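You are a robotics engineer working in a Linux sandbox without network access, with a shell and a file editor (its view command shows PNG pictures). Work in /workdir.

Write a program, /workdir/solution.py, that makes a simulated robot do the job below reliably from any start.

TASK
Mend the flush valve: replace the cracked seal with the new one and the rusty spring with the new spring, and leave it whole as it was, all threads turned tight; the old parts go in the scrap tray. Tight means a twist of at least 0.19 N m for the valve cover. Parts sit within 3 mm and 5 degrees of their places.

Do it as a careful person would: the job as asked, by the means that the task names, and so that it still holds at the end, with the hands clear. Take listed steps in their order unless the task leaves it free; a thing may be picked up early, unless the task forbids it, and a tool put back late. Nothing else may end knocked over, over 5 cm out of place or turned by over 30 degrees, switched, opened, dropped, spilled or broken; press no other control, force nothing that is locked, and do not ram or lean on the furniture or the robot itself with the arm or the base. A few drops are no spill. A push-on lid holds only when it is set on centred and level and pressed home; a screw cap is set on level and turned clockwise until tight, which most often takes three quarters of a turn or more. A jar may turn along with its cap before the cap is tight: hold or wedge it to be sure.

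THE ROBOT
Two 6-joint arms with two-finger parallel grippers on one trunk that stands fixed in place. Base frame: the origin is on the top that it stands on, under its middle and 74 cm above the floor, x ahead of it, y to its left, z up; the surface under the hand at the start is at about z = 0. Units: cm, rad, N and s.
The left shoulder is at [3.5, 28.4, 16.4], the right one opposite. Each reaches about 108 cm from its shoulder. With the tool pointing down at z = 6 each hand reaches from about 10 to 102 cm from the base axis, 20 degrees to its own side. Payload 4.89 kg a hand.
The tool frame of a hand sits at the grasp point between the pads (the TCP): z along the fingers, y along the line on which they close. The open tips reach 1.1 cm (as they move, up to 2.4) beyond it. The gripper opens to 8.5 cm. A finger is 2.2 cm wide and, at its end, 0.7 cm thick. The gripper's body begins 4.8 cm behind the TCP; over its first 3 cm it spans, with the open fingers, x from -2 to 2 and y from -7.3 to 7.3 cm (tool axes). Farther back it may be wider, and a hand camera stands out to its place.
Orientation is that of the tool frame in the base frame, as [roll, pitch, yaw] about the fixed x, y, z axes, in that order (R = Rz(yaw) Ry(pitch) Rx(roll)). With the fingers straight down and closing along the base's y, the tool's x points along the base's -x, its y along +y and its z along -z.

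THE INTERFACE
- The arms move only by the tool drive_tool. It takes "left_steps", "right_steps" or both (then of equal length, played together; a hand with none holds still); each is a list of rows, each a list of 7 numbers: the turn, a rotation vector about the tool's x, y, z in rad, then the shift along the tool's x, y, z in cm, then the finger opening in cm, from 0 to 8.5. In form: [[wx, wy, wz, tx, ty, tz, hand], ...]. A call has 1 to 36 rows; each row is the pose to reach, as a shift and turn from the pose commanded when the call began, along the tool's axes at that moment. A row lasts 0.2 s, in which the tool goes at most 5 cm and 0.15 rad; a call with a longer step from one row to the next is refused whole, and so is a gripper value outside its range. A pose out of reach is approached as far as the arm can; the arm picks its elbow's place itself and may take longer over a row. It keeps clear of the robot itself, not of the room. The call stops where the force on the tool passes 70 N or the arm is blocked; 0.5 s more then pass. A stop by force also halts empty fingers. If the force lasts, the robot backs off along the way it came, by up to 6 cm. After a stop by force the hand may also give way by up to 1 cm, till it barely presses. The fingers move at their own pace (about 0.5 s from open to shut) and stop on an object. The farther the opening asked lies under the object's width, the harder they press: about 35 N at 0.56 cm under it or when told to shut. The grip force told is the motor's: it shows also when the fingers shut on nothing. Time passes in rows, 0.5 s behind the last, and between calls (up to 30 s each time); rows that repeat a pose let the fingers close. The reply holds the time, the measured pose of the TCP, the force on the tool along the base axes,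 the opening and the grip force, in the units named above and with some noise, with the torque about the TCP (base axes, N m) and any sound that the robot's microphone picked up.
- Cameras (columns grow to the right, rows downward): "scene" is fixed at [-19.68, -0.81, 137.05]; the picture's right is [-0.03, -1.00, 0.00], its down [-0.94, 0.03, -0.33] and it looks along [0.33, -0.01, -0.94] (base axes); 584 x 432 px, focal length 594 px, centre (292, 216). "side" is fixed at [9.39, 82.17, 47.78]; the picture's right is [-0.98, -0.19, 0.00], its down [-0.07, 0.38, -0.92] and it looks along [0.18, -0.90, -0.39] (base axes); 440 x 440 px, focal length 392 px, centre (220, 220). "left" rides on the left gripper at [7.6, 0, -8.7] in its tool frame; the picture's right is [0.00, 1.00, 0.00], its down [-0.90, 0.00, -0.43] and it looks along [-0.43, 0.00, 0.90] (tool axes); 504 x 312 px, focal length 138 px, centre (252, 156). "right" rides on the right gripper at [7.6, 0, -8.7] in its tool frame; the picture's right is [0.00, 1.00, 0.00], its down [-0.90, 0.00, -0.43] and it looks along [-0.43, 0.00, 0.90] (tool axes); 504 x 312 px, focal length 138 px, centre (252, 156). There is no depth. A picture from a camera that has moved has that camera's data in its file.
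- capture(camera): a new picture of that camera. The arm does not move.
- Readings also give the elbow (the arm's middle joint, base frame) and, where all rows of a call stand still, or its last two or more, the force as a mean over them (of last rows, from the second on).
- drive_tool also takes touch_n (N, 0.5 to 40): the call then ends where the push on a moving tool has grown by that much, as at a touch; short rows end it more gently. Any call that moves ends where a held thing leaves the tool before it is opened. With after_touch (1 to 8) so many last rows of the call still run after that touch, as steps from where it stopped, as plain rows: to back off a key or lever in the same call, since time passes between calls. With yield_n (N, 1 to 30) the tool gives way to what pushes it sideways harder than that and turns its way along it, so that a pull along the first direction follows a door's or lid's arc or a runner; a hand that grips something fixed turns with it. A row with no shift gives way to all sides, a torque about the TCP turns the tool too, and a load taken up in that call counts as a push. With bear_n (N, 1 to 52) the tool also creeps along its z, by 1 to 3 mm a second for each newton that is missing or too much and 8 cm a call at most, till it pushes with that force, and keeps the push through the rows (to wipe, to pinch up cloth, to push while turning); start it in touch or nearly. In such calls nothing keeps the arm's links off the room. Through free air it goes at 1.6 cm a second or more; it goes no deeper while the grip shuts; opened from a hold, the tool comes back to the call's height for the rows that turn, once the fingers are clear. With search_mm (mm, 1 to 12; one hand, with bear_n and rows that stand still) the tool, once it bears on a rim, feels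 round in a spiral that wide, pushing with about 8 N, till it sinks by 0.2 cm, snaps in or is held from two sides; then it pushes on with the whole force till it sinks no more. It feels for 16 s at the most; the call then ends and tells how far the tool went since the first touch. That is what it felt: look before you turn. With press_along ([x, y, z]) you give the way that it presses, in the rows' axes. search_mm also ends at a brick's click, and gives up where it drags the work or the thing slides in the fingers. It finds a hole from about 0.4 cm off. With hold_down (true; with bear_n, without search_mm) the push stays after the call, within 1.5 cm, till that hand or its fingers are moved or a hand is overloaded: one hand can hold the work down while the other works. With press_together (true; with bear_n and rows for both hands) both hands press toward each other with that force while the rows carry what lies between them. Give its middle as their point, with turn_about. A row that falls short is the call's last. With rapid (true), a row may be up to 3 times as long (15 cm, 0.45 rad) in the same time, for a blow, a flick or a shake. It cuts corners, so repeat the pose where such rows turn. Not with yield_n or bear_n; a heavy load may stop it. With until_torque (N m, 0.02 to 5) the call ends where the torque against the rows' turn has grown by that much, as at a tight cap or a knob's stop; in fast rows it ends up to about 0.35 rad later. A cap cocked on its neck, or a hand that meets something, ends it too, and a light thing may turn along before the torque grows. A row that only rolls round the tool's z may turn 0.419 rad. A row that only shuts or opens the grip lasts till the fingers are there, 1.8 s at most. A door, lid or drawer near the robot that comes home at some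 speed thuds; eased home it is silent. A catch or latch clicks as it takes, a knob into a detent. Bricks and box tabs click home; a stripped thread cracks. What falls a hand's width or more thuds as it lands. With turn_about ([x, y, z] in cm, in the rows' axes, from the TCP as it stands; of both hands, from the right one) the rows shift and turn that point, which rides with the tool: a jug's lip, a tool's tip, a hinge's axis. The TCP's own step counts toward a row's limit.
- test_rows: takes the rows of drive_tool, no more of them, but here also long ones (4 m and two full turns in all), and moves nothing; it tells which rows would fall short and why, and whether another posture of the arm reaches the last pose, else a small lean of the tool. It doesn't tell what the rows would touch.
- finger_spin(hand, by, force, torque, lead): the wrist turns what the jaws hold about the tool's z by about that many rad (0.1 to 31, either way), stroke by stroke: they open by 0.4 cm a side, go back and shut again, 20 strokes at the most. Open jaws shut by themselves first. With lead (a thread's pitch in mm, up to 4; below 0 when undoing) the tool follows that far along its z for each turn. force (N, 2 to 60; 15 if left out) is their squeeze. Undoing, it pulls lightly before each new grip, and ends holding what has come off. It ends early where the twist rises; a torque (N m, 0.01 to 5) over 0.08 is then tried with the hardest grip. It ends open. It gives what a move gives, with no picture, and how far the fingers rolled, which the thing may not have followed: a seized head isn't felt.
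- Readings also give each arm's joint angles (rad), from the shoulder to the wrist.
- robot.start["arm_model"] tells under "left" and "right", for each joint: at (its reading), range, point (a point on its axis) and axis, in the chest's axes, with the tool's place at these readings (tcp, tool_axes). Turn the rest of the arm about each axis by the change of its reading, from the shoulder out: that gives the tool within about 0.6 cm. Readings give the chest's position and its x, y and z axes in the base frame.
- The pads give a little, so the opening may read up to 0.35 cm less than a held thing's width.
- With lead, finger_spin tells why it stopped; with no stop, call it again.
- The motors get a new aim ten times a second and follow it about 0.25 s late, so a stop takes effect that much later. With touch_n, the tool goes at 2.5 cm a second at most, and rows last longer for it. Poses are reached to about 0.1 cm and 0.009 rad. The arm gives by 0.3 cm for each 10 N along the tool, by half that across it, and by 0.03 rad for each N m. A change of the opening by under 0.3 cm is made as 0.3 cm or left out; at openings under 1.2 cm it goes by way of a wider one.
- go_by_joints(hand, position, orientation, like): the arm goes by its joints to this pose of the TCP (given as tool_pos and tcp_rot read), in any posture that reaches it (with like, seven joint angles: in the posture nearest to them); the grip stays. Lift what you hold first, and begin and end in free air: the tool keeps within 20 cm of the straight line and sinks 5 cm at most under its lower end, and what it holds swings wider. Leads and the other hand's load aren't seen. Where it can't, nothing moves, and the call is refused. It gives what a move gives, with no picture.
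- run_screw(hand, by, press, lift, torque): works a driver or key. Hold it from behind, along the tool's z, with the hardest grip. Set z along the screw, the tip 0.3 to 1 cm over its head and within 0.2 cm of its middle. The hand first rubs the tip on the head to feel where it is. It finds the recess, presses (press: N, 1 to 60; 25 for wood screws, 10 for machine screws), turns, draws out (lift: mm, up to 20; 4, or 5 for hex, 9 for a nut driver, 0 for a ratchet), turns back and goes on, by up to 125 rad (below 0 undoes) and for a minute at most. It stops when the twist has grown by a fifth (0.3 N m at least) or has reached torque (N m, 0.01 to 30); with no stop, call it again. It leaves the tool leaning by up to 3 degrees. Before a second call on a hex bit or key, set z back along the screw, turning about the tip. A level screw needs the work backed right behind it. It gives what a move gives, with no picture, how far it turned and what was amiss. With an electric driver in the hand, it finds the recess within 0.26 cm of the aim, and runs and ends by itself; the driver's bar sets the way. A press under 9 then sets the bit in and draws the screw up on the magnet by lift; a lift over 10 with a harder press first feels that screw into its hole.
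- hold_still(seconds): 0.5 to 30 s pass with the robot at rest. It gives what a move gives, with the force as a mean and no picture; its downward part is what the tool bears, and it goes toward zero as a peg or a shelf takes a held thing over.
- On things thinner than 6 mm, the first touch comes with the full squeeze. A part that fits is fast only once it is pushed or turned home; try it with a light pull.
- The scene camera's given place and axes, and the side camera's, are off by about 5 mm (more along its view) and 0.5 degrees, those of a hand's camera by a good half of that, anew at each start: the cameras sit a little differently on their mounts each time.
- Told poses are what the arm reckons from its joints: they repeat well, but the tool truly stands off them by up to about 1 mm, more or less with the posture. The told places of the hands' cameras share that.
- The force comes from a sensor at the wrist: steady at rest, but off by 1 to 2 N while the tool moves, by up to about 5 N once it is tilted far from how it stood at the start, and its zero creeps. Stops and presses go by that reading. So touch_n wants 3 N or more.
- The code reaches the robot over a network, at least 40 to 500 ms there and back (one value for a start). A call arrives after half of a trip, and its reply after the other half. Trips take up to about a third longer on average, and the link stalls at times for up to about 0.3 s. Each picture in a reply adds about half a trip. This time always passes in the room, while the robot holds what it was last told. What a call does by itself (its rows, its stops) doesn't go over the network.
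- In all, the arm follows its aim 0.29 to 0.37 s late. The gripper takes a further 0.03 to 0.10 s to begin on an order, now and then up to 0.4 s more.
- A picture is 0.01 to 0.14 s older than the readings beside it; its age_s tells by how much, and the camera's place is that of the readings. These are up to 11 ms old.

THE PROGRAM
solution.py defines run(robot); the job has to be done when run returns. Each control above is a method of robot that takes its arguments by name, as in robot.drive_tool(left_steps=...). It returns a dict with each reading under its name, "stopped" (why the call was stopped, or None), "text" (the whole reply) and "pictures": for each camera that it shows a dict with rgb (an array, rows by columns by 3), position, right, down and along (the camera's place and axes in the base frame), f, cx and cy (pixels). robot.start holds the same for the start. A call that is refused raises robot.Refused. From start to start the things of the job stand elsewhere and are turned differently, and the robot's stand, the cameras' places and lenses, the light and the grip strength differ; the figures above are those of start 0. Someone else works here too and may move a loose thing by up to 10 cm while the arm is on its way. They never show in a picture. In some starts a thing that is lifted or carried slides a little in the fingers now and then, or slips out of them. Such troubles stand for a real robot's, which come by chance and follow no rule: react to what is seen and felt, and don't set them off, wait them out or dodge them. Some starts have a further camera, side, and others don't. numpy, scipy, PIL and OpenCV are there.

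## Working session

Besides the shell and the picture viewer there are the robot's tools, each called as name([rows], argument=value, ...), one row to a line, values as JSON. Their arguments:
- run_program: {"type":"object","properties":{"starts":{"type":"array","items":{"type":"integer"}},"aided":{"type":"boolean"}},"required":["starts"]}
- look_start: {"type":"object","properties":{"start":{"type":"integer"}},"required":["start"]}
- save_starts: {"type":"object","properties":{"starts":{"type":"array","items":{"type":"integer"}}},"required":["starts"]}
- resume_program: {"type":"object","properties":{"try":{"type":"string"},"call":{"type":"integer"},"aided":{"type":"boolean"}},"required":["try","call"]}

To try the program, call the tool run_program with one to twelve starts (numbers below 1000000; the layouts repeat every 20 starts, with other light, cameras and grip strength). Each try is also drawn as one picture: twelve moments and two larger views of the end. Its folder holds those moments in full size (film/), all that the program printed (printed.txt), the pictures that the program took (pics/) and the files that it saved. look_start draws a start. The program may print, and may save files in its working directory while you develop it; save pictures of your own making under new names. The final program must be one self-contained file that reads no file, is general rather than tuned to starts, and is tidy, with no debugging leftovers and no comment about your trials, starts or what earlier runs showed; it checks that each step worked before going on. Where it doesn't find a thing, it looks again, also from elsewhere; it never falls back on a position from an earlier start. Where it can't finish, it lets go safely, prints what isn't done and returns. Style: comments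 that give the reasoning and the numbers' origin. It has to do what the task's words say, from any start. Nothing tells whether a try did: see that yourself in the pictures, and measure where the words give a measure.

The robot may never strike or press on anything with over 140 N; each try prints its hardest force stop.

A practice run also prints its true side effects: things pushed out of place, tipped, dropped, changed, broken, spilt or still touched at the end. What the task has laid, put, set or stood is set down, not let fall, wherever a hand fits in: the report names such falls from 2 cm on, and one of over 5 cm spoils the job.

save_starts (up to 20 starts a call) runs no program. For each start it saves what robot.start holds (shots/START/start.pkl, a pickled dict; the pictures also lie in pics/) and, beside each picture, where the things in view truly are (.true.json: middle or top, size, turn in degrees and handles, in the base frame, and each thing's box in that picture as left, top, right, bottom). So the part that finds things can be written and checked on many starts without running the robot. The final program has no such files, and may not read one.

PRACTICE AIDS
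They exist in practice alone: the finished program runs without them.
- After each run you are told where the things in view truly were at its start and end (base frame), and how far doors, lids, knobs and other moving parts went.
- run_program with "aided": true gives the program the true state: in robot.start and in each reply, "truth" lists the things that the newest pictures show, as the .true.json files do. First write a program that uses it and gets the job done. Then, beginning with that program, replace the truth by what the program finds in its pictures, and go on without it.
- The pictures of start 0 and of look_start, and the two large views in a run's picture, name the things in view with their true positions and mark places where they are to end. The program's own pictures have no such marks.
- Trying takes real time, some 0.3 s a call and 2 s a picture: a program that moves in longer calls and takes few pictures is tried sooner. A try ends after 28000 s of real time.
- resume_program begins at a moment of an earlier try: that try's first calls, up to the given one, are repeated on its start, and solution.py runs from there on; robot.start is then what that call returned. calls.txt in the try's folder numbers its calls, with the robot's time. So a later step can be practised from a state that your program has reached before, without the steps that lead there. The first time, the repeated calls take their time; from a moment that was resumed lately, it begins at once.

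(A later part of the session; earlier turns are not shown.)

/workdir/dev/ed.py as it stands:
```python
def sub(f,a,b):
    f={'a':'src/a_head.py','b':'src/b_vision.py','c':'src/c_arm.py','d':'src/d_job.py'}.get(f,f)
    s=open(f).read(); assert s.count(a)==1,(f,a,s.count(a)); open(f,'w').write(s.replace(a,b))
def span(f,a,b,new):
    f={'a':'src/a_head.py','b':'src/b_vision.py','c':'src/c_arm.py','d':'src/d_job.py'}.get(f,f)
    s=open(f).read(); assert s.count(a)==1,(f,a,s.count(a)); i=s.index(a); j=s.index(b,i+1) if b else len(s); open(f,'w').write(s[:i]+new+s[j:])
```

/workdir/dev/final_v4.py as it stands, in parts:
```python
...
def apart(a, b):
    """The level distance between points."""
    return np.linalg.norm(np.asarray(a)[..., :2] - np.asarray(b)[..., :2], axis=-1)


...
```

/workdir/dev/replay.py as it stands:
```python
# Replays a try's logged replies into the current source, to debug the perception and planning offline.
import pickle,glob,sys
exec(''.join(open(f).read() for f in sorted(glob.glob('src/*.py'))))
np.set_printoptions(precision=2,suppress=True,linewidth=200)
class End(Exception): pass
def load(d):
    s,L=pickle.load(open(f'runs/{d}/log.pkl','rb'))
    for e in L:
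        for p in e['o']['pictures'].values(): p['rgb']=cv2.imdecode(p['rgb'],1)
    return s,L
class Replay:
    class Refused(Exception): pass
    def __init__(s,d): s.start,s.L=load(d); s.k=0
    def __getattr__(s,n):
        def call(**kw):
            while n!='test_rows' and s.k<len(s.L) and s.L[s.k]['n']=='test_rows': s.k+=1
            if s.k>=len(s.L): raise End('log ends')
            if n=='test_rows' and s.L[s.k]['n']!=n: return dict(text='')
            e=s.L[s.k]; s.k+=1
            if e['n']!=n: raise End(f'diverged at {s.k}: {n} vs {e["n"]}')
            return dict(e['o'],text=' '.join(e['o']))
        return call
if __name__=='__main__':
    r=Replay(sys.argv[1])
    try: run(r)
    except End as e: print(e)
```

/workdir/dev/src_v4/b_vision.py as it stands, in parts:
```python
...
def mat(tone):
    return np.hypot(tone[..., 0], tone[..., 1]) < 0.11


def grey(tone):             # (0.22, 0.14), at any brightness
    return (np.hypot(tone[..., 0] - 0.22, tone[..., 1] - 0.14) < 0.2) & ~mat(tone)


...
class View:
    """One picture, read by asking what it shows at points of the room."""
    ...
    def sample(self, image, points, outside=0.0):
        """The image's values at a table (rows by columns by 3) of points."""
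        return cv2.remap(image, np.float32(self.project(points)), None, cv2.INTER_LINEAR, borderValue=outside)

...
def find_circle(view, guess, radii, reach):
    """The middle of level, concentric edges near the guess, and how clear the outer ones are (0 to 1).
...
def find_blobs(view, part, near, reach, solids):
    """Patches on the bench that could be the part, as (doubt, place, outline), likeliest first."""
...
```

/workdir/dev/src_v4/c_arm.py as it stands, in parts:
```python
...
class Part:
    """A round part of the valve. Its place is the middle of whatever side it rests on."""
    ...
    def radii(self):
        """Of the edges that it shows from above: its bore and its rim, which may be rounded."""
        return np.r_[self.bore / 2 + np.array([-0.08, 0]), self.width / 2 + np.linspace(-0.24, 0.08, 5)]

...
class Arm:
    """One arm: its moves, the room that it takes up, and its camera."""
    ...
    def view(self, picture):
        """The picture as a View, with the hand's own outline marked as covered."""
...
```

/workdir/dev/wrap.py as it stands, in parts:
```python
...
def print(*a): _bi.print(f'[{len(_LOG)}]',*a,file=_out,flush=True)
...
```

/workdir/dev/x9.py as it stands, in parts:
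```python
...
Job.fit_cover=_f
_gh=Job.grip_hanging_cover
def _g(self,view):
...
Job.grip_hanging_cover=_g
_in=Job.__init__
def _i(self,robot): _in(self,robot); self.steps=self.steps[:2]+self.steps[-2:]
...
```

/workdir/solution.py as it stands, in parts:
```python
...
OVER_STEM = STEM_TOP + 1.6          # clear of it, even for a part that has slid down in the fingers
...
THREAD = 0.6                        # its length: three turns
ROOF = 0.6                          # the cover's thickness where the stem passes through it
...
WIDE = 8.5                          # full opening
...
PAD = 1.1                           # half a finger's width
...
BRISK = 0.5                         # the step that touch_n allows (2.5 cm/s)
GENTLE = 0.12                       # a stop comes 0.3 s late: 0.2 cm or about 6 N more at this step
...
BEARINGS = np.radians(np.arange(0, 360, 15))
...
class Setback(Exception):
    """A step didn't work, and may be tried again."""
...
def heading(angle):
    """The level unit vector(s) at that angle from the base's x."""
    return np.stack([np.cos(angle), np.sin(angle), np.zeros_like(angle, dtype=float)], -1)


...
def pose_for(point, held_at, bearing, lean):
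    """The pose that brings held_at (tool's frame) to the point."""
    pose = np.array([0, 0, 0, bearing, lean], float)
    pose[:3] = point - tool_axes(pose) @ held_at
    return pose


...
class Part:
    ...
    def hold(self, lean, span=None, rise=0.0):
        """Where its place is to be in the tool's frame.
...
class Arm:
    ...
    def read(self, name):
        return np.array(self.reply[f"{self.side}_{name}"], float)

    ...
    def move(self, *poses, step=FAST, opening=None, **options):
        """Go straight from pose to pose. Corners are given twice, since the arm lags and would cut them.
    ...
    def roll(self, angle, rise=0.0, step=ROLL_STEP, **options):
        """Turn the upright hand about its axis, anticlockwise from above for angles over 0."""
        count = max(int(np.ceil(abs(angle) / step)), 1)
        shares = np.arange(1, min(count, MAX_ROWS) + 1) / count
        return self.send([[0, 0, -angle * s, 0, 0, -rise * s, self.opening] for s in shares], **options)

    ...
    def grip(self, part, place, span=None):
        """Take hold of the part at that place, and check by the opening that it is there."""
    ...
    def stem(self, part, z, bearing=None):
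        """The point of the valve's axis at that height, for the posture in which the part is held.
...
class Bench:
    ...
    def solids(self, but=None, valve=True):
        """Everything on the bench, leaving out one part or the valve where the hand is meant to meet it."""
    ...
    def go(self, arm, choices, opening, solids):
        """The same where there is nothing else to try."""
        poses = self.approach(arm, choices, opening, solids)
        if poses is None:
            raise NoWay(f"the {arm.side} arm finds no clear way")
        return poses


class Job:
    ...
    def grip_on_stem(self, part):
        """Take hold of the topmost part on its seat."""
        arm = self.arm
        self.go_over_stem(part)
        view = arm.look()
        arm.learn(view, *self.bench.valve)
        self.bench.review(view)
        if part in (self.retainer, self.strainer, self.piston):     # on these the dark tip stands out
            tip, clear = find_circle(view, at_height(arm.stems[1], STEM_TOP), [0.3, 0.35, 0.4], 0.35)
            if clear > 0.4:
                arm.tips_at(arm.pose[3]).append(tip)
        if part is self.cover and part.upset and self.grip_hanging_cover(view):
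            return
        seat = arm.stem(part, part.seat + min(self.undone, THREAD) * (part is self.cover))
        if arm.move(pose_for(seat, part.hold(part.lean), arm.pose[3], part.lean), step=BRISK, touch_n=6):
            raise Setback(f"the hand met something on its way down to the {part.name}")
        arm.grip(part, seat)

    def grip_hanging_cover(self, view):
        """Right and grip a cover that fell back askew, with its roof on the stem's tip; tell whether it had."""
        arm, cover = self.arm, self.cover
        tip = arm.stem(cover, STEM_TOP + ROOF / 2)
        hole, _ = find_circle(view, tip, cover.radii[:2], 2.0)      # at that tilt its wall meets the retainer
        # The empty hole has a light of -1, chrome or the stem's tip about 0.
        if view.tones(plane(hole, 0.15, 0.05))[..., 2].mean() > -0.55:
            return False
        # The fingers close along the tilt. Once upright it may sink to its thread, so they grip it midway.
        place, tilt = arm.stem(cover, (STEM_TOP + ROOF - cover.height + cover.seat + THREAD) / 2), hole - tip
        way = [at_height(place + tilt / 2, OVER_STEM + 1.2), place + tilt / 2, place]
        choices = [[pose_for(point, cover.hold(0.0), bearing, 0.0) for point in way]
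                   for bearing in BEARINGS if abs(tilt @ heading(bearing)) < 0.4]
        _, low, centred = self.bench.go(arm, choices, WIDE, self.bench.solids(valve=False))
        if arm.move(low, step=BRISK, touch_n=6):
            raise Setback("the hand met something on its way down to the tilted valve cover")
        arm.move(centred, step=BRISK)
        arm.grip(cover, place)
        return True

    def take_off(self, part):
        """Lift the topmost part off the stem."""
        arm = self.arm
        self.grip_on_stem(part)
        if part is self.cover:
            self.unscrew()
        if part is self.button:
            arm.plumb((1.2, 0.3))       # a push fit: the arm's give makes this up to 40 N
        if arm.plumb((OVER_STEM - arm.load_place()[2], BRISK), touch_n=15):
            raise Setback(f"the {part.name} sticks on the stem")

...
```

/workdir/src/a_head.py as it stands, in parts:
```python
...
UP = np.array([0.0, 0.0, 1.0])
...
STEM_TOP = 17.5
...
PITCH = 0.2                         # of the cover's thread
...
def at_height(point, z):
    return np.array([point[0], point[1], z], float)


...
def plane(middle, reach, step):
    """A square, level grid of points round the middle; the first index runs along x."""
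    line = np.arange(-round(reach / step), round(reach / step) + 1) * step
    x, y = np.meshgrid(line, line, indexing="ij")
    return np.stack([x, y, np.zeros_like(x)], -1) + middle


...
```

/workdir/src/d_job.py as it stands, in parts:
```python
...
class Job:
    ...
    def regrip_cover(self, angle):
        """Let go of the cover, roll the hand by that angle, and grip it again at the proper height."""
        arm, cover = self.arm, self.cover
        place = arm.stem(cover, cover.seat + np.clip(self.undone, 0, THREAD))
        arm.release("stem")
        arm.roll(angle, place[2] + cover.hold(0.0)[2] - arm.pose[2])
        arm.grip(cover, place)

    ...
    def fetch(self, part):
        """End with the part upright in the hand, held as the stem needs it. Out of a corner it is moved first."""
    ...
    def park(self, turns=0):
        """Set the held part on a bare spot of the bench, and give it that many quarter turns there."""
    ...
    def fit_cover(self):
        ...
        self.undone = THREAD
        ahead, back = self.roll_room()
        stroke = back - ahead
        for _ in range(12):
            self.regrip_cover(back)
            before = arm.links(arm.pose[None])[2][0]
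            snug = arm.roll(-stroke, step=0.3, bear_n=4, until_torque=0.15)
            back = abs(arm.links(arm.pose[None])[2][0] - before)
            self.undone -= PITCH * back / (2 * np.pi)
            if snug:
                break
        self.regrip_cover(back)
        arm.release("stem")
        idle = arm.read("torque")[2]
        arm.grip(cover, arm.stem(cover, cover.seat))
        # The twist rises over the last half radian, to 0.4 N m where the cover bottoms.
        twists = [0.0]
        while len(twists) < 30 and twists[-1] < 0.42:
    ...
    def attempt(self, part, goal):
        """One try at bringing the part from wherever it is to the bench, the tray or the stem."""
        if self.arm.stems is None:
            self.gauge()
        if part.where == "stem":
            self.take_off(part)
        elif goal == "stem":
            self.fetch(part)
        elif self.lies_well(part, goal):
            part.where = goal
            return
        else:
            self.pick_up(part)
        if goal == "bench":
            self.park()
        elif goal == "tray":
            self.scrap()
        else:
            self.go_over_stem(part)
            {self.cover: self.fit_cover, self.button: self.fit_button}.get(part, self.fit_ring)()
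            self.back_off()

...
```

```bash
cd /workdir && cat src/*.py > dev/cur.py && cat > dev/hole.py <<'E'
import sys,glob,pickle,numpy as np,cv2
sys.path.insert(0,'dev')
from cur import *
cover=Part("valve cover", 5.5, 8.3, 7.3, grey, lean=0.0); ims=[]
for d in sorted(glob.glob('runs/038_start*')):
    s,L=pickle.load(open(d+'/log.pkl','rb'))
    ax=[t for t in s['truth'] if t['name']=='valve cover'][0]['centre']
    for k,e in enumerate(L,1):
        if e['n']=='capture' and 'grip_on_stem' in e['st'] and k>60:
            if d.endswith('150') and 97<k<130: continue
            p=dict(list(e['o']['pictures'].values())[0]); p['rgb']=cv2.imdecode(p['rgb'],1)
            v=View(p); tip=at_height(ax,STEM_TOP+0.3)
            t=np.array([t for t in e['o']['truth'] if t['name']=='valve cover'][0]['centre'])-at_height(ax,0)
            o=[]
            for z,r,reach in((0,cover.radii[:2],2.2),(0,cover.radii,2.2),(-0.4,cover.radii[2:],2.2)):
                h,c=find_circle(v,tip+z*UP,r,reach); o.append('%5.1f %5.1f (%.2f)'%(*(h-tip)[:2],c))
            print(d[-3:],k,'%5.1f %5.1f z%.1f |'%(2*t[0],2*t[1],t[2]),' | '.join(o))
            ims.append(cv2.resize(v.sample(p['rgb'],plane(tip,5,0.08))[...,::-1],(126,126)))
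ims+=[ims[0]*0]*(-len(ims)%9)
cv2.imwrite('pics/m.png',np.vstack([np.hstack(ims[i:i+9]) for i in range(0,len(ims),9)]))
E
timeout 200 python dev/hole.py
```

```text
149 71  -0.2   0.0 z13.7 |  -0.4  -0.2 (0.73) |  -0.3  -0.2 (0.33) |  -0.2  -0.2 (0.37)
149 86  -0.2   0.0 z13.7 |  -0.4  -0.3 (0.72) |  -0.4  -0.3 (0.30) |  -0.2  -0.3 (0.37)
149 101   1.0  -1.4 z13.3 |   1.8  -1.9 (0.81) |   1.7  -1.9 (0.29) |   1.7  -1.7 (0.32)
149 120  -0.6   1.6 z13.4 |  -1.2   1.5 (0.66) |  -1.2   1.5 (0.24) |  -1.0   1.0 (0.34)
149 162   0.0   0.0 z13.7 |   1.5  -1.8 (0.65) |  -0.3   0.4 (0.31) |  -0.3   0.1 (0.33)
150 71  -0.2   0.2 z13.7 |  -0.5   0.4 (0.70) |  -0.5   0.4 (0.31) |  -0.3   0.2 (0.37)
150 90  -1.4  -1.0 z13.3 |  -1.6  -1.4 (0.77) |  -1.6  -1.4 (0.33) |  -1.4  -1.2 (0.38)
150 97  -1.4  -1.0 z13.3 |  -1.6  -1.4 (0.76) |  -1.6  -1.4 (0.31) |  -1.4  -1.2 (0.38)
150 132  -1.4  -1.0 z13.3 |  -1.8  -1.1 (0.78) |  -1.8  -1.1 (0.27) |  -1.3  -1.0 (0.30)
150 151  -1.0  -1.4 z13.3 |  -1.0  -1.9 (0.80) |  -1.0  -1.8 (0.25) |  -0.7  -1.6 (0.36)
151 71   0.0   0.0 z12.1 |   0.4   1.4 (0.53) |   0.4   1.4 (0.05) |   0.3   0.1 (0.20)
151 92   0.0   0.0 z12.1 |   0.4   1.4 (0.54) |   0.1   0.0 (0.16) |  -0.2  -0.4 (0.20)
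151 113   0.0   0.2 z13.7 |  -0.2   0.6 (0.71) |  -0.2   0.6 (0.32) |  -0.0   0.4 (0.37)
151 132  -0.2   1.6 z13.3 |  -0.2   1.9 (0.79) |  -0.2   1.9 (0.19) |  -0.0   1.2 (0.29)
151 174   0.0   0.0 z12.1 |   0.5   1.4 (0.53) |   0.2   0.0 (0.14) |  -0.1  -0.4 (0.22)
153 71  -0.2   0.2 z13.7 |  -0.7   0.9 (0.68) |  -0.7   0.9 (0.25) |  -0.4   0.7 (0.31)
153 90  -1.6   0.6 z13.3 |  -1.5   0.9 (0.75) |  -1.5   0.9 (0.18) |  -1.0   0.4 (0.30)
153 109   0.2   0.8 z13.6 |   0.8   1.2 (0.80) |   0.8   1.3 (0.24) |   0.9   1.6 (0.24)
153 128  -0.2  -1.6 z13.4 |  -0.1  -1.6 (0.75) |  -0.1  -1.5 (0.21) |  -0.0  -1.2 (0.36)
153 170   0.0   0.2 z13.7 |   0.1   1.1 (0.63) |   0.1   1.1 (0.27) |   0.1   0.8 (0.35)
155 71   1.0   0.8 z13.5 |   1.2   1.1 (0.83) |   1.2   1.2 (0.18) |   0.8   1.2 (0.22)
155 90  -1.2   0.6 z13.5 |  -1.3   0.5 (0.80) |  -1.4   0.5 (0.16) |  -0.8   0.2 (0.34)
155 109   1.0   0.2 z13.7 |   0.4   0.1 (0.74) |   0.4   0.1 (0.32) |   0.2   0.2 (0.40)
155 128  -0.4  -1.6 z13.4 |  -0.7  -2.1 (0.76) |  -0.7  -2.1 (0.30) |  -0.7  -2.0 (0.39)
155 170   0.4  -0.2 z13.7 |   0.5  -0.4 (0.79) |   0.5  -0.4 (0.19) |   0.2  -0.0 (0.27)
155 208   0.0   0.0 z12.1 |   1.5  -1.4 (0.63) |   1.5  -1.4 (0.06) |   0.2  -0.2 (0.24)
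156 71   0.2   0.0 z13.7 |   0.0  -2.1 (0.63) |   0.7   0.5 (0.33) |   0.7   0.5 (0.36)
156 90   0.0   0.2 z13.7 |  -0.1  -2.1 (0.60) |   0.6   0.8 (0.28) |   0.5   0.5 (0.33)
156 109   0.0  -0.2 z13.7 |   0.3   0.5 (0.58) |   0.3   0.4 (0.34) |   0.4   0.3 (0.37)
156 124  -1.8   0.0 z13.3 |  -2.0   0.1 (0.72) |  -1.9   0.2 (0.23) |  -2.2  -0.1 (0.28)
156 162  -0.2   0.0 z13.7 |  -0.5  -0.1 (0.49) |  -0.3  -0.1 (0.31) |  -0.1   0.0 (0.30)
```

View /workdir/pics/m.png

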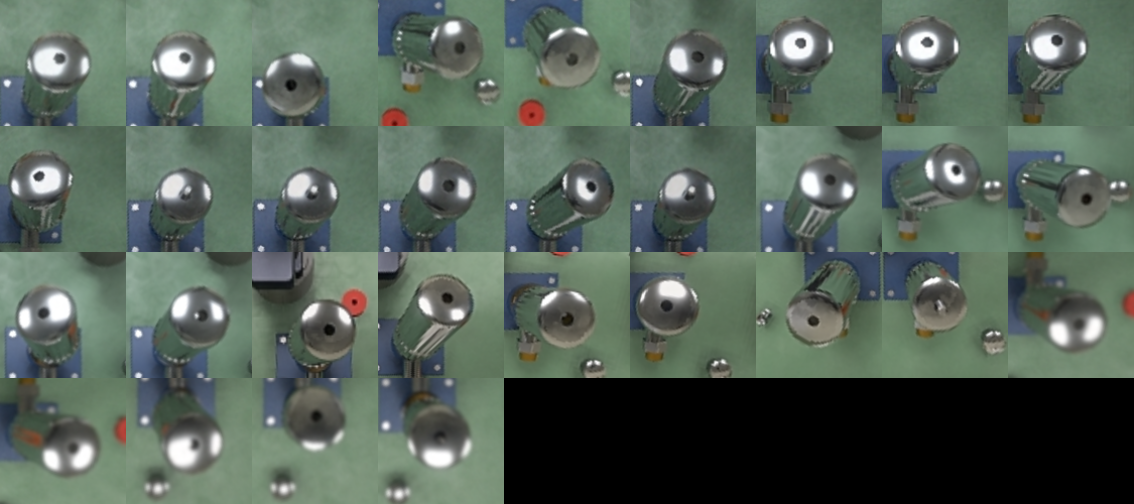

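```bash
cd /workdir && python - <<'E'
exec(open('dev/ed.py').read())
sub('d','''        if part is self.cover and part.upset and self.grip_hanging_cover(view):
            return
''','''        if part is self.cover and self.undone >= THREAD:
            return self.grip_loose_cover(view)
''')
sub('d','''part.seat + min(self.undone, THREAD) * (part is self.cover))''','''part.seat + self.undone * (part is self.cover))''')
span('d','''    def grip_hanging_cover(self, view):''','''    def take_off(self, part):''','''    def grip_loose_cover(self, view):
        """Grip a cover that has fallen back. It may hang askew on the stem's tip, so the fingers set it upright."""
        arm, cover = self.arm, self.cover
        tip, place = arm.stem(cover, STEM_TOP), arm.stem(cover, cover.seat + THREAD)
        # Its top can be up to 2 cm aside before its wall meets the retainer.
        tilt = find_circle(view, tip, cover.radii[2:], 2.2)[0] - tip
        # The fingers close along that tilt, at a height midway between hanging and resting on the thread.
        midway = at_height(place, (place[2] + STEM_TOP + ROOF - cover.height) / 2)
        way = [at_height(midway + tilt / 2, OVER_STEM + 1.2), midway + tilt / 2, midway]
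        choices = [[pose_for(point, cover.hold(0.0), bearing, 0.0) for point in way]
                   for bearing in BEARINGS if abs(tilt @ heading(bearing)) < PAD / 2]
        _, low, centred = self.bench.go(arm, choices, WIDE, self.bench.solids(valve=False))
        if arm.move(low, step=BRISK, touch_n=6):
            raise Setback("the hand met something on its way down to the loose valve cover")
        arm.move(centred, step=BRISK)
        arm.grip(cover, place)

''')
span('dev/x9.py','_gh=Job.grip_hanging_cover','_in=Job.__init__','''_gh=Job.grip_loose_cover
def _g(self,view):
    tip=self.arm.stem(self.cover,STEM_TOP); h,c=find_circle(view,tip,self.cover.radii[2:],2.2)
    t=[np.round(np.array(x['centre'])-at_height(tip,0),1) for x in self.robot.truth or [] if x['name']=='valve cover']
    print('TOP',np.round(h-tip,1)[:2],'true',*t)
    return _gh(self,view)
Job.grip_loose_cover=_g
''')
E
cat src/*.py dev/x9.py dev/wrap.py > solution.py; python -c "import ast;ast.parse(open('solution.py').read())"; cat src/*.py | awk 'length>120'
```

```text
(no output)
```

run_program(starts=[150,152,154,155,156,157,158,159], aided=true)

```text
start 150: the program ran to its end; ended at 428 s after 286 calls; force stops 0; side effects: none; picture: runs/039_start150/film.png
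truly, at the start (base frame, cm): new seal middle [13.3, -15.0, 0.5], turned -151.0 degrees; new spring middle [30.6, -9.5, 1.0], turned -150.0 degrees; valve cover middle [24.3, -5.0, 11.5], turned -90.0 degrees; push button middle [24.3, -5.0, 17.6], turned -90.0 degrees; scrap top [27.8, 22.0, 0.4], turned -90.0 degrees; leaflet middle [57.9, -3.1, 13.3], turned -83.0 degrees
truly, at the end (base frame, cm): new seal middle [13.3, -15.0, 0.5], turned -151.0 degrees; new spring middle [30.6, -9.5, 1.0], turned -150.0 degrees; valve cover middle [24.3, -5.0, 11.5], turned 154.0 degrees; push button middle [24.3, -5.0, 17.6], turned -89.0 degrees; scrap top [27.8, 22.0, 0.4], turned -90.0 degrees
real 410 cpu 6 ['[286] The valve is mended.']

start 152: the program ran to its end; ended at 478 s after 331 calls; force stops 0; side effects: none; picture: runs/039_start152/film.png
truly, at the start (base frame, cm): new seal middle [9.3, -26.6, 0.5], turned 174.0 degrees; new spring middle [44.4, -13.5, 1.0], turned -155.0 degrees; valve cover middle [24.3, 5.0, 11.5], turned -90.0 degrees; push button middle [24.3, 5.0, 17.6], turned -90.0 degrees; scrap top [27.8, 32.0, 0.4], turned -90.0 degrees; leaflet middle [50.0, 17.5, 13.3], turned -89.0 degrees; scrap tray middle [27.8, 32.0, 1.5], turned -90.0 degrees
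truly, at the end (base frame, cm): new seal middle [9.3, -26.6, 0.5], turned 174.0 degrees; new spring middle [44.4, -13.5, 1.0], turned -155.0 degrees; valve cover middle [24.3, 5.0, 11.5], turned 112.0 degrees; push button middle [24.3, 5.0, 17.6], turned -63.0 degrees; scrap top [27.8, 32.0, 0.4], turned -90.0 degrees
real 445 cpu 6 ['[329] The valve is mended.']

start 154: the program ran to its end; ended at 392 s after 272 calls; force stops 0; side effects: none; picture: runs/039_start154/film.png
truly, at the start (base frame, cm): new seal middle [18.7, -9.9, 0.5], turned 37.0 degrees; new spring middle [9.0, -3.5, 1.0], turned 73.0 degrees; valve cover middle [19.3, 5.0, 11.5], turned -90.0 degrees; push button middle [19.3, 5.0, 17.6], turned -90.0 degrees; scrap top [22.8, 32.0, 0.4], turned -90.0 degrees; leaflet middle [54.4, 10.6, 13.3], turned -106.0 degrees
truly, at the end (base frame, cm): new seal middle [18.7, -9.9, 0.5], turned 37.0 degrees; new spring middle [9.0, -3.5, 1.0], turned 73.0 degrees; valve cover middle [19.3, 5.0, 11.5], turned 46.0 degrees; push button middle [19.3, 5.0, 17.7], turned -90.0 degrees; scrap top [22.8, 32.0, 0.4], turned -90.0 degrees
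real 383 cpu 5 ['[272] The valve is mended.']

start 155: the program ran to its end; ended at 424 s after 260 calls; force stops 0; side effects: none; picture: runs/039_start155/film.png
truly, at the start (base frame, cm): new seal middle [5.0, 11.4, 0.5], turned 12.0 degrees; new spring middle [21.3, -7.3, 1.0], turned -84.0 degrees; valve cover middle [14.3, 5.0, 11.5], turned -90.0 degrees; push button middle [14.3, 5.0, 17.6], turned -90.0 degrees
truly, at the end (base frame, cm): new seal middle [5.0, 11.4, 0.5], turned 12.0 degrees; new spring middle [21.3, -7.3, 1.0], turned -84.0 degrees; valve cover middle [14.3, 5.0, 11.5], turned 73.0 degrees; push button middle [14.3, 5.0, 17.6], turned -90.0 degrees; scrap top [17.8, 32.0, 0.4], turned -90.0 degrees
real 407 cpu 5 ['[260] The valve is mended.']

start 156: the program ran to its end; ended at 563 s after 332 calls; force stops 0; side effects: none; picture: runs/039_start156/film.png
truly, at the start (base frame, cm): new seal middle [25.6, 21.9, 0.5], turned -78.0 degrees; new spring middle [10.5, 8.3, 1.0], turned 60.0 degrees; valve cover middle [25.7, 5.0, 11.5], turned 90.0 degrees; push button middle [25.7, 5.0, 17.6], turned 90.0 degrees; scrap top [22.2, -22.0, 0.4], turned 90.0 degrees
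truly, at the end (base frame, cm): new seal middle [25.6, 21.9, 0.5], turned -78.0 degrees; new spring middle [10.5, 8.3, 1.0], turned 60.0 degrees; valve cover middle [25.7, 5.0, 11.5], turned -78.0 degrees; push button middle [25.7, 5.0, 17.6], turned 90.0 degrees; scrap top [22.2, -22.0, 0.4], turned 90.0 degrees
real 502 cpu 6 ['[330] The valve is mended.']

start 157: the program ran to its end; ended at 476 s after 286 calls; force stops 0; side effects: none; picture: runs/039_start157/film.png
truly, at the start (base frame, cm): new seal middle [18.2, -14.9, 0.5], turned 16.0 degrees; new spring middle [24.8, -10.5, 1.0], turned 25.0 degrees; valve cover middle [24.3, 0.0, 11.5], turned -90.0 degrees; push button middle [24.3, 0.0, 17.6], turned -90.0 degrees; scrap top [27.8, 27.0, 0.4], turned -90.0 degrees; leaflet middle [54.0, -12.1, 13.3], turned -87.0 degrees
truly, at the end (base frame, cm): new seal middle [18.2, -14.9, 0.5], turned 16.0 degrees; new spring middle [24.8, -10.5, 1.0], turned 25.0 degrees; valve cover middle [24.3, 0.0, 11.5], turned 151.0 degrees; push button middle [24.3, 0.0, 17.6], turned -60.0 degrees; scrap top [27.8, 27.0, 0.4], turned -90.0 degrees
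real 444 cpu 6 ['[286] The valve is mended.']

start 158: the program ran to its end; ended at 561 s after 334 calls; force stops 0; side effects: none; picture: runs/039_start158/film.png
truly, at the start (base frame, cm): new seal middle [25.6, -45.2, 0.5], turned -71.0 degrees; new spring middle [33.6, -19.9, 1.0], turned -167.0 degrees; valve cover middle [24.3, -15.0, 11.5], turned -90.0 degrees; push button middle [24.3, -15.0, 17.6], turned -90.0 degrees; scrap top [27.8, 12.0, 0.4], turned -90.0 degrees; leaflet middle [52.6, -21.5, 13.3], turned -106.0 degrees
truly, at the end (base frame, cm): new seal middle [25.6, -45.2, 0.5], turned -71.0 degrees; new spring middle [33.6, -19.9, 1.0], turned -167.0 degrees; valve cover middle [24.3, -15.0, 11.5], turned -52.0 degrees; push button middle [24.3, -15.0, 17.6], turned -90.0 degrees; scrap top [27.8, 12.0, 0.4], turned -90.0 degrees
real 523 cpu 6 ['[332] The valve is mended.']

start 159: the program ran to its end; ended at 615 s after 345 calls; force stops 0; side effects: none; picture: runs/039_start159/film.png
truly, at the start (base frame, cm): new seal middle [6.7, -21.4, 0.5], turned -13.0 degrees; new spring middle [15.1, -24.5, 1.0], turned 59.0 degrees; valve cover middle [19.3, -15.0, 11.5], turned -90.0 degrees; push button middle [19.3, -15.0, 17.6], turned -90.0 degrees; scrap top [22.8, 12.0, 0.4], turned -90.0 degrees; leaflet middle [51.1, -28.2, 13.3], turned -103.0 degrees
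truly, at the end (base frame, cm): new seal middle [6.7, -21.4, 0.5], turned -13.0 degrees; new spring middle [15.1, -24.5, 1.0], turned 59.0 degrees; valve cover middle [19.9, -15.6, 13.3], turned -75.0 degrees; push button middle [29.1, -3.0, 1.2], turned -75.0 degrees; scrap top [22.8, 12.0, 0.4], turned -90.0 degrees
real 985 cpu 6 ['[345] Not done: the valve cover to the stem, the push button to the stem']
```

```bash
cd /workdir && for d in runs/039_*; do echo == $d $(grep -c "TOP.*13\." $d/log.txt) hanging of $(grep -c TOP $d/log.txt); grep -v "forced\|FALL\|TOP\| is on\|mended" $d/log.txt | cut -c1-110; done
```

```text
== runs/039_start150 5 hanging of 5
[187] Setback: the valve cover finds nothing to rest on.
[248] The valve cover took a twist of 0.62 N m.
== runs/039_start152 6 hanging of 7
[190] Setback: a move was refused: row 1 steps farther than a row can; nothing moved.
[227] Setback: a move was refused: row 1 steps farther than a row can; nothing moved.
[291] The valve cover took a twist of 0.73 N m.
== runs/039_start154 3 hanging of 5
[234] The valve cover took a twist of 0.69 N m.
== runs/039_start155 4 hanging of 5
[222] The valve cover took a twist of 0.84 N m.
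== runs/039_start156 6 hanging of 7
[190] Setback: a move was refused: row 1 steps farther than a row can; nothing moved.
[227] Setback: a move was refused: row 1 steps farther than a row can; nothing moved.
[293] The valve cover took a twist of 0.82 N m.
== runs/039_start157 5 hanging of 5
[187] Setback: the valve cover finds nothing to rest on.
[249] The valve cover took a twist of 0.63 N m.
== runs/039_start158 7 hanging of 7
[190] Setback: a move was refused: row 1 steps farther than a row can; nothing moved.
[227] Setback: a move was refused: row 1 steps farther than a row can; nothing moved.
[295] The valve cover took a twist of 0.61 N m.
== runs/039_start159 4 hanging of 5
[284] Setback: the valve cover doesn't get tight.
[291] Setback: the hand met something on its way down to the valve cover.
[298] Setback: the hand met something on its way down to the valve cover.
[305] Setback: the hand met something on its way down to the valve cover.
[312] Setback: the hand met something on its way down to the valve cover.
[319] Setback: the hand met something on its way down to the valve cover.
[326] Setback: the hand met something on its way down to the valve cover.
[333] Setback: the hand met something on its way down to the valve cover.
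[340] Setback: the hand met something on its way down to the valve cover.
[340] Giving up: the valve cover can't be brought to the stem.
[345] Not done: the valve cover to the stem, the push button to the stem
```

```bash
cd /workdir && python dev/show.py 039_start152 176 192 cover | cut -c1-230; echo; python dev/show.py 039_start159 176 192 cover | cut -c1-230
```

```text
176 240s grip/set_fingers  (24.31 5.01 15.46) y-1.05 F(0.0 -0.6 3.1) T(0.06 0.00 0.01) g 5.43 42.1   valve cov(24.3 4.9 13.7)171
179 242s plumb/follow touch_n=8 (24.30 4.98 16.16) y-1.05 F(0.4 0.2 -2.1) T(-0.01 0.05 0.00) g 5.43 42.5   valve cov(24.3 4.9 14.4)171
180 247s plumb/follow touch_n=15 (24.28 4.99 26.62) y-1.05 F(0.0 -0.6 -2.3) T(0.09 0.00 -0.01) g 5.43 43.0   valve cov(24.3 4.9 24.8)171
183 249s move/follow  (24.32 5.08 26.60) y-1.05 F(-0.5 -0.6 -1.2) T(0.10 -0.07 0.00) g 5.43 42.9   valve cov(24.3 5.0 24.8)171
184 250s settle/set_fingers  (24.31 5.07 26.59) y-1.05 F(-0.4 -0.2 -1.1) T(0.04 -0.06 0.01) g 5.43 42.2   valve cov(24.3 5.0 24.8)171
185 254s move/follow touch_n=6 (24.38 4.99 17.90) y-1.05 F(0.2 -0.3 -1.6) T(0.07 0.02 0.01) g 5.43 42.4   valve cov(24.4 4.9 16.1)171
186 257s plumb/follow touch_n=6 (24.41 5.03 16.57) y-1.05 F(-0.3 -0.3 -2.1) T(0.07 -0.04 0.02) g 5.43 42.0   valve cov(24.4 4.9 14.8)171
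187 260s plumb/follow touch_n=7 (24.41 5.02 15.46) y-1.05 F(-0.7 -0.8 -1.7) T(0.14 -0.09 0.00) g 5.43 43.3 STOP row 11: touch  valve cov(24.4 4.9 13.7)171
190 261s release/set_fingers  (24.41 5.02 15.48) y-1.05 F(-0.5 -0.9 0.3) T(0.15 -0.08 0.01) g 6.92 0.0   valve cov(24.3 5.0 13.7)172
191 262s plumb/follow  (24.39 4.96 22.46) y-1.05 F(-0.1 -0.5 -0.4) T(0.09 -0.01 -0.01) g 6.92 0.0   valve cov(24.3 5.0 13.7)172

176 279s release/set_fingers  (19.28 -14.60 20.51) y-1.05 F(0.6 -1.3 -0.6) T(0.18 0.08 -0.01) g 7.0 0.1   valve cov(19.2 -15.9 13.3)116
177 280s plumb/follow  (19.30 -14.59 22.50) y-1.05 F(0.3 -0.7 -0.8) T(0.09 0.03 -0.04) g 7.0 0.0   valve cov(19.2 -15.9 13.3)116
180 282s move/follow  (19.18 -15.03 26.84) y-1.05 F(0.1 -0.4 -0.2) T(0.06 0.03 -0.04) g 7.0 0.1   valve cov(19.2 -15.9 13.3)116
181 284s settle/set_fingers  (19.18 -15.02 26.84) y-1.05 F(0.0 -0.5 0.0) T(0.05 0.02 -0.05) g 7.0 0.1   valve cov(19.2 -15.9 13.3)116
182 capture right attempt/take_off/grip_on_stem/look valve cov(19.2 -15.9 13.3)116
185 288s move/follow  (20.40 -16.04 26.90) y-2.36 F(-0.3 0.7 0.0) T(-0.11 -0.05 -0.02) g 8.51 0.1   valve cov(19.2 -15.9 13.3)116
186 294s move/follow touch_n=6 (20.33 -16.05 15.38) y-2.36 F(-0.2 -0.5 0.6) T(0.06 -0.04 -0.01) g 8.51 0.1   valve cov(19.2 -15.9 13.3)116
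187 295s move/follow  (19.24 -15.03 15.37) y-2.36 F(0.4 -0.1 -0.1) T(0.01 0.03 -0.01) g 8.51 0.1   valve cov(19.2 -15.9 13.3)116
188 297s grip/set_fingers  (19.36 -14.97 15.55) y-2.36 F(2.1 -2.1 2.1) T(0.03 -0.06 -0.03) g 5.6 31.5   valve cov(18.7 -15.6 13.3)112
191 300s plumb/follow touch_n=8 (19.26 -15.01 16.13) y-2.36 F(0.0 -0.7 -2.1) T(0.11 -0.01 -0.02) g 5.6 30.9   valve cov(18.6 -15.7 13.9)112
192 305s plumb/follow touch_n=15 (19.21 -15.00 26.63) y-2.36 F(-0.6 -0.3 -2.2) T(0.06 -0.10 -0.04) g 5.6 31.5   valve cov(18.5 -15.7 24.4)112
```

```bash
cd /workdir && grep -h Setback runs/036_*/log.txt | sed 's/^\[[0-9]*\]//' | sort | uniq -c; timeout 300 python - <<'E'
import glob,pickle,numpy as np
m=[]
for d in glob.glob('runs/03[689]_start*'):
    s,L=pickle.load(open(d+'/log.pkl','rb'))
    for e in L:
        if e['n']=='drive_tool' and e['st'][-1]=='roll':
            r=[v for k,v in e['kw'].items() if 'steps' in k][0][0]
            if abs(r[2])>0.16: m.append((round(abs(r[5]),3),round(abs(r[2]),2)))
print(sorted(m)[-6:])
E
python - <<'E'
exec(open('dev/ed.py').read())
sub('d','''        if part is self.cover and self.undone >= THREAD:
            return self.grip_loose_cover(view)
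        seat = arm.stem(part, part.seat + self.undone * (part is self.cover))
''','''        if part is self.cover and part.upset:
            return self.grip_loose_cover(view)
        seat = arm.stem(part, part.seat)
''')
sub('d','''        """Grip a cover that has fallen back. It may hang askew on the stem's tip, so the fingers set it upright."""
        arm, cover = self.arm, self.cover
        tip, place = arm.stem(cover, STEM_TOP), arm.stem(cover, cover.seat + THREAD)
''','''        """Grip the cover after a mishap. If it fell back, it may hang askew with its roof on the stem's tip."""
        arm, cover = self.arm, self.cover
        tip, place = arm.stem(cover, STEM_TOP), arm.stem(cover, cover.seat + min(self.undone, THREAD))
''')
sub('d','''cover.seat + np.clip(self.undone, 0, THREAD))''','''cover.seat + min(self.undone, THREAD))''')
sub('d','''            self.undone -= PITCH * back / (2 * np.pi)
''','''            self.undone = max(self.undone - PITCH * back / (2 * np.pi), 0)
''')
sub('d','''            self.take_off(part)
        elif goal''','''            self.take_off(part)
            if part is self.cover and goal == "stem":       # it may sit askew in the fingers, so it is gripped anew
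                self.park()
                self.fetch(part)
        elif goal''')
E
```

```text
      1  Setback: something is in the way under the valve cover.
      1  Setback: the new spring is nowhere to be seen.
      8  Setback: the push button doesn't go down the stem.
      2  Setback: the spring retainer isn't where it was.
      1  Setback: the strainer has slipped out of the fingers.
      9  Setback: the valve cover doesn't go down the stem.
      8  Setback: the valve cover sticks on the stem.
[(0.118, 0.36), (0.119, 0.36), (0.121, 0.38), (0.124, 0.36), (0.124, 0.36), (0.162, 0.4)]
```

```bash
cd /workdir && python - <<'E'
exec(open('dev/ed.py').read())
sub('c','''count = max(int(np.ceil(abs(angle) / step)), 1)''','''count = int(np.ceil(max(abs(angle) / step, abs(rise) / GENTLE, 1)))''')
E
f=$(grep -l "nowhere" runs/036_*/log.txt); echo $f; cat $f; cat src/*.py dev/x9.py dev/wrap.py > solution.py; cat src/*.py | awk 'length>120'
```

```text
runs/036_start142/log.txt
[35] The push button is on the bench.
[61] SLIDE off 1.03
[65] Setback: the valve cover sticks on the stem.
[85] The valve cover is on the bench.
[98] The spring retainer is on the bench.
[121] The rusty spring is in the tray.
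[134] The strainer is on the bench.
[147] The piston is on the bench.
[170] The cracked seal is in the tray.
[195] The new seal is on the stem.
[219] The piston is on the stem.
[243] The strainer is on the stem.
[332] Setback: the new spring is nowhere to be seen.
[389] The new spring is on the stem.
[413] The spring retainer is on the stem.
[431] SLIDE valve cover 1.02
[445] Setback: the valve cover doesn't go down the stem.
[498] The valve cover took a twist of 0.59 N m.
[499] The valve cover is on the stem.
[512] SLIDE push button 0.99
[527] Setback: the push button doesn't go down the stem.
[557] The push button is on the stem.
[562] The valve is mended.
```

```bash
cd /workdir && grep -n "abs(rise)" src/c_arm.py && grep -n "gripped anew\|grip_loose_cover" src/d_job.py && python dev/show.py 036_start142 243 365 "new spring" | grep capture | cut -c1-150; cat dev/blobs.py
```

```text
174:        count = int(np.ceil(max(abs(angle) / step, abs(rise) / GENTLE, 1)))
400:            return self.grip_loose_cover(view)
406:    def grip_loose_cover(self, view):
741:            if part is self.cover and goal == "stem":       # it may sit askew in the fingers, so it is gripped anew
248 capture right attempt/fetch/locate/look_down/look new sprin(22.5 -40.6 1.0)78
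253 capture right attempt/fetch/locate/leads/look_down/look new sprin(22.5 -40.6 1.0)78
254 capture scene attempt/fetch/locate/leads/fixed_views new sprin(22.5 -40.6 1.0)78
255 capture side attempt/fetch/locate/leads/fixed_views new sprin(22.5 -40.6 1.0)78
260 capture right attempt/fetch/locate/look_down/look new sprin(22.5 -40.6 1.0)78
265 capture right attempt/fetch/locate/look_down/look new sprin(22.5 -40.6 1.0)78
270 capture right attempt/fetch/locate/leads/sweep/look_down/look new sprin(22.5 -40.6 1.0)78
271 capture scene attempt/fetch/locate/leads/fixed_views new sprin(22.5 -40.6 1.0)78
272 capture side attempt/fetch/locate/leads/fixed_views new sprin(22.5 -40.6 1.0)78
277 capture right attempt/fetch/locate/look_down/look new sprin(22.5 -40.6 1.0)78
282 capture right attempt/fetch/locate/leads/sweep/look_down/look new sprin(22.5 -40.6 1.0)78
283 capture scene attempt/fetch/locate/leads/fixed_views new sprin(22.5 -40.6 1.0)78
284 capture side attempt/fetch/locate/leads/fixed_views new sprin(22.5 -40.6 1.0)78
289 capture right attempt/fetch/locate/leads/sweep/look_down/look new sprin(22.5 -40.6 1.0)78
290 capture scene attempt/fetch/locate/leads/fixed_views new sprin(22.5 -40.6 1.0)78
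291 capture side attempt/fetch/locate/leads/fixed_views new sprin(22.5 -40.6 1.0)78
296 capture right attempt/fetch/locate/leads/sweep/look_down/look new sprin(22.5 -40.6 1.0)78
297 capture scene attempt/fetch/locate/leads/fixed_views new sprin(22.5 -40.6 1.0)78
298 capture side attempt/fetch/locate/leads/fixed_views new sprin(22.5 -40.6 1.0)78
304 capture right attempt/fetch/locate/look_down/look new sprin(22.5 -40.6 1.0)78
309 capture right attempt/fetch/locate/leads/sweep/look_down/look new sprin(22.5 -40.6 1.0)78
310 capture scene attempt/fetch/locate/leads/fixed_views new sprin(22.5 -40.6 1.0)78
311 capture side attempt/fetch/locate/leads/fixed_views new sprin(22.5 -40.6 1.0)78
316 capture right attempt/fetch/locate/leads/sweep/look_down/look new sprin(22.5 -40.6 1.0)78
317 capture scene attempt/fetch/locate/leads/fixed_views new sprin(22.5 -40.6 1.0)78
318 capture side attempt/fetch/locate/leads/fixed_views new sprin(22.5 -40.6 1.0)78
323 capture right attempt/fetch/locate/leads/sweep/look_down/look new sprin(22.5 -40.6 1.0)78
324 capture scene attempt/fetch/locate/leads/fixed_views new sprin(22.5 -40.6 1.0)78
325 capture side attempt/fetch/locate/leads/fixed_views new sprin(22.5 -40.6 1.0)78
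330 capture right attempt/fetch/locate/leads/sweep/look_down/look new sprin(22.5 -40.6 1.0)78
331 capture scene attempt/fetch/locate/leads/fixed_views new sprin(22.5 -40.6 1.0)78
332 capture side attempt/fetch/locate/leads/fixed_views new sprin(22.5 -40.6 1.0)78
346 capture left attempt/gauge/look new sprin(22.5 -40.6 1.0)78
349 capture left attempt/gauge/look new sprin(22.5 -40.6 1.0)78
352 capture left attempt/gauge/look new sprin(22.5 -40.6 1.0)78
355 capture left attempt/gauge/look new sprin(22.5 -40.6 1.0)78
360 capture left attempt/fetch/locate/leads/look_down/look new sprin(22.5 -40.6 1.0)78
365 capture left attempt/fetch/locate/look_down/look new sprin(22.5 -40.6 1.0)78
# blobs.py RUN from to : why find_blobs takes or refuses the patch at the part's true place
src=open('dev/replay.py').read().split("if __name__")[0]
src=src.replace("exec(''.join(open(f).read() for f in sorted(glob.glob('src/*.py'))))","exec(patch(''.join(open(f).read() for f in sorted(glob.glob('src/*.py')))))")
def patch(t):
    t=t.replace("    blobs = []\n    for contour","    blobs = []; tr=note(view,part,near,reach,grid,shown,mask)\n    for contour")
    t=t.replace("        if misfit > 1.2","        if tr is not None and apart(place,tr)<3: builtins.print('   ',place[:2],'misfit',round(misfit,2),'sides',np.array(sides)*step,'area',round(area,1))\n        if misfit > 1.2")
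    t=t.replace("        if alone > 0.45","        if tr is not None and apart(place,tr)<3: builtins.print('      alone',round(alone,2),'contrast',round(contrast,2))\n        if alone > 0.45")
    return t
exec(src)
import builtins
cv2.setNumThreads(1)
r=Replay(sys.argv[1]); a,b=int(sys.argv[2]),int(sys.argv[3])
def note(view,part,near,reach,grid,shown,mask):
    if r.k>b: raise End('')
    T=[t for e in r.L[:r.k] for t in e['o'].get('truth',[]) if t['name']==part.name]
    if r.k<a or not T: return None
    tr=np.array(T[-1]['centre']); d=apart(grid,tr)<part.width/2
    builtins.print(r.k,part.name,'eye',view.eye,'near',near[:2],reach,'shown',d.any() and round(shown[d].mean(),2),'mask',d.any() and round(mask[d].mean(),2))
    if r.k==a:
        j=sys._getframe().f_back
        while 'job' not in j.f_locals: j=j.f_back
        builtins.print([(p.name,p.place,p.sure) for p in j.f_locals['job'].bench.parts if p.where=='bench'])
    return tr
print=lambda *a:None
try: run(r)
except End as e: pass
```

```bash
cd /workdir && cat > dev/one.py <<'E'
import pickle,sys,numpy as np,cv2,builtins
s,L=pickle.load(open('runs/036_start142/log.pkl','rb')); ims=[]
for f in('dev/final_v3.py','dev/final_v4.py'):
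    t=open(f).read()
    t=t.replace("    blobs = []\n    for contour","    blobs = []; keep(mask,ground)\n    for contour")
    t=t.replace("        if misfit > 1.2","        if apart(place,near)<4: print('   ',place[:2].round(1),'misfit',round(misfit,2),'sides',(np.array(sides)*step).round(1),'area',round(area,1))\n        if misfit > 1.2")
    t=t.replace("        if alone > 0.45","        if apart(place,near)<4: print('      alone',round(alone,2),'contrast',round(float(contrast),2))\n        if alone > 0.45")
    g={'keep':lambda m,gr:ims.append(np.dstack([m*255,np.uint8(gr)*90+m*160,m*255]))}; exec(t,g)
    part=g['Part']("new spring", 1.85, 2.0, 12.0, g['grey'], where="bench", bore=1.3)
    for k in(248,253):
        p=dict(list(L[k-1]['o']['pictures'].values())[0]); p['rgb']=cv2.imdecode(p['rgb'],1)
        v=g['View'](p); print(f,k); near=np.array([22.5,-40.6,0])
        b=g['find_blobs'](v,part,near,14,[]); print('  ->',[(round(float(x[0]),2),x[1][:2].round(1)) for x in b])
        if 'v4' in f: ims.append(v.sample(p['rgb'],g['plane'](near+[0,0,1.5],14,0.125))[...,::-1])
cv2.imwrite('pics/m.png',np.hstack(ims))
E
timeout 100 python dev/one.py | cut -c1-160 | head -50
```

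```text
dev/final_v3.py 248
    [ 23.2 -40.6] misfit 1.19 sides [0.7 1.2] area 0.8
      alone 1.0 contrast 0.52
    [ 22.  -40.8] misfit 14.8 sides [0. 0.] area 0.0
    [ 23.3 -40.7] misfit 1.61 sides [0.6 0.9] area 0.5
  -> [(1.49, array([ 23.2, -40.6])), (1.5, array([ 10.6, -46.9]))]
dev/final_v3.py 253
    [ 22.6 -40.8] misfit 0.36 sides [2.1 2. ] area 3.9
      alone 1.0 contrast 0.37
    [ 22.6 -40.8] misfit 0.35 sides [2.1 2. ] area 3.9
  -> [(0.87, array([ 22.6, -40.8]))]
dev/final_v4.py 248
    [ 23.1 -40.6] misfit 1.53 sides [0.5 1. ] area 0.6
  -> [(0.52, array([ 10.6, -47.2]))]
dev/final_v4.py 253
    [ 22.6 -40.8] misfit 0.27 sides [2.1 1.9] area 3.6
      alone 1.0 contrast 0.37
    [ 22.6 -40.8] misfit 0.25 sides [1.9 2.1] area 3.5
  -> [(0.78, array([ 22.6, -40.8])), (0.81, array([ 10.8, -47.2])), (0.93, array([ 10.4, -37.5]))]
```

View /workdir/pics/m.png

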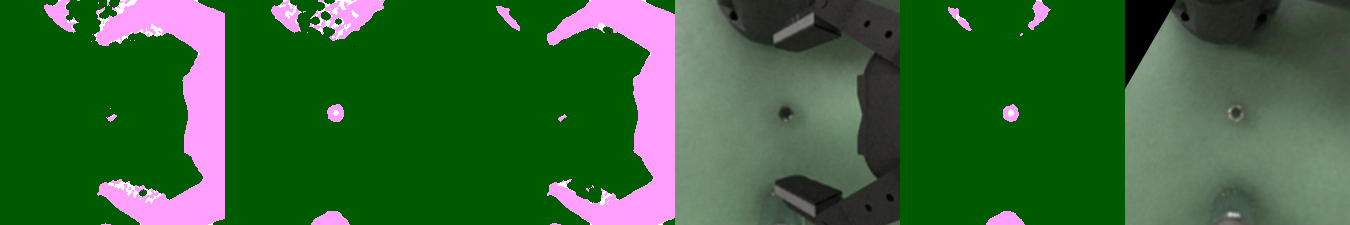

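```bash
cd /workdir && cat dev/regress.py; ls -d runs/*/log.pkl | cut -c6-8 | uniq -c | tr '\n' ' '
```

```text
# replays logs into the current source, and tells where its moves first differ from the logged ones
exec(open('dev/replay.py').read().split("if __name__")[0])
import builtins
cv2.setNumThreads(1); cs=Job.centre_spring; print=lambda *a:None; sd=Arm.send
def send(self,rows,**kw):
    try: return sd(self,rows,**kw)
    finally:
        o=r.L[r.k-1]['kw'].get(self.side+'_steps')
        if o is None or np.abs(np.array(o[-1])-rows[-1])[:6].max()>0.3: raise End(f'differs at {r.k} of {len(r.L)} {r.L[r.k-1]["st"][-5:-1]}')
Arm.send=send; same=0
for d in sys.argv[1:]:
    r=Replay(d[5:]); Job.centre_spring=cs if any('centre_spring' in e['st'] for e in r.L) else lambda s:None
    try: run(r); same+=1
    except End as e: builtins.print(d[5:],e,flush=True)
builtins.print('same',same)
      6 010       4 011       4 012       6 013       4 014       1 015      12 016      12 017      12 018      12 019      12 020      12 021       4 025       1 028      12 029      12 030       1 031       1 032       8 034      12 035       8 036       6 038       8 039 
```

```bash
cd /workdir && cat src/*.py > dev/cur.py && cat > dev/spr.py <<'E'
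import sys,glob,pickle,os,numpy as np,cv2
sys.path.insert(0,'dev')
from cur import *
cv2.setNumThreads(1)
if not os.path.exists('dev/spr.pkl'):
    D=[]
    for f in sorted(glob.glob('runs/*/log.pkl')):
        try: s,L=pickle.load(open(f,'rb'))
        except Exception: continue
        for k,e in enumerate(L,1):
            if e['n']!='capture' or e['kw']['camera'] not in('left','right'): continue
            p=list(e['o']['pictures'].values())[0]
            for t in e['o'].get('truth',[]):
                if t['name']=='new spring' and t['centre'][2]<1.3 and apart(t['centre'],p['position'])<0.6*p['position'][2]:
                    D.append((f[5:-8],k,p,np.array(t['centre']),e['kw']['camera'],{a:b for a,b in e['o'].items() if a.startswith(('left_','right_'))},{a:s[a] for a in('chest position','arm_model')},e['st']))
    pickle.dump(D,open('dev/spr.pkl','wb'))
D=pickle.load(open('dev/spr.pkl','rb')); print(len(D))
V={'grey':grey}
for th in(0.2,0.3,0.4): V[th]=lambda t,th=th:grey(t)|(mat(t)&(t[...,2]<-th))
R={v:[] for v in V}
class Rb: pass
for run_,k,p,tr,side,o,s,st in D:
    p=dict(p); p['rgb']=cv2.imdecode(p['rgb'],1) if p['rgb'].ndim<3 else p['rgb']
    r=Rb(); r.start={**s,**o}
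    try: v=Arm(r,side).view(p)
    except Exception as e: continue
    for n,c in V.items():
        b=find_blobs(v,Part("new spring",1.85,2.0,12.0,c,where="bench",bore=1.3),tr,14,[])
        hit=[x for x in b if apart(x[1],tr)<1.5]
        R[n].append((hit[0][0] if hit else 9,apart(hit[0][1],tr) if hit else np.nan,len(b)-len(hit),'pick_up' in st or p['position'][2]<27))
for n,a in R.items():
    a=np.array(a,float)
    for nm,m in(('close',a[:,3]>0),('far',a[:,3]==0)):
        b=a[m]; print(n,nm,len(b),'missed',int((b[:,0]==9).sum()),'doubt>1',int(((b[:,0]>1)&(b[:,0]<9)).sum()),'err',np.nanpercentile(b[:,1],[50,95,100]).round(2),'false',int(b[:,2].sum()))
E
timeout 550 python dev/spr.py
```

```text
2066Traceback (most recent call last):
  File "/workdir/dev/spr.py", line 33, in <module>
    for nm,m in(('close',a[:,3]>0),('far',a[:,3]==0)):
                         ~^^^^^
IndexError: too many indices for array: array is 1-dimensional, but 2 were indexed
```

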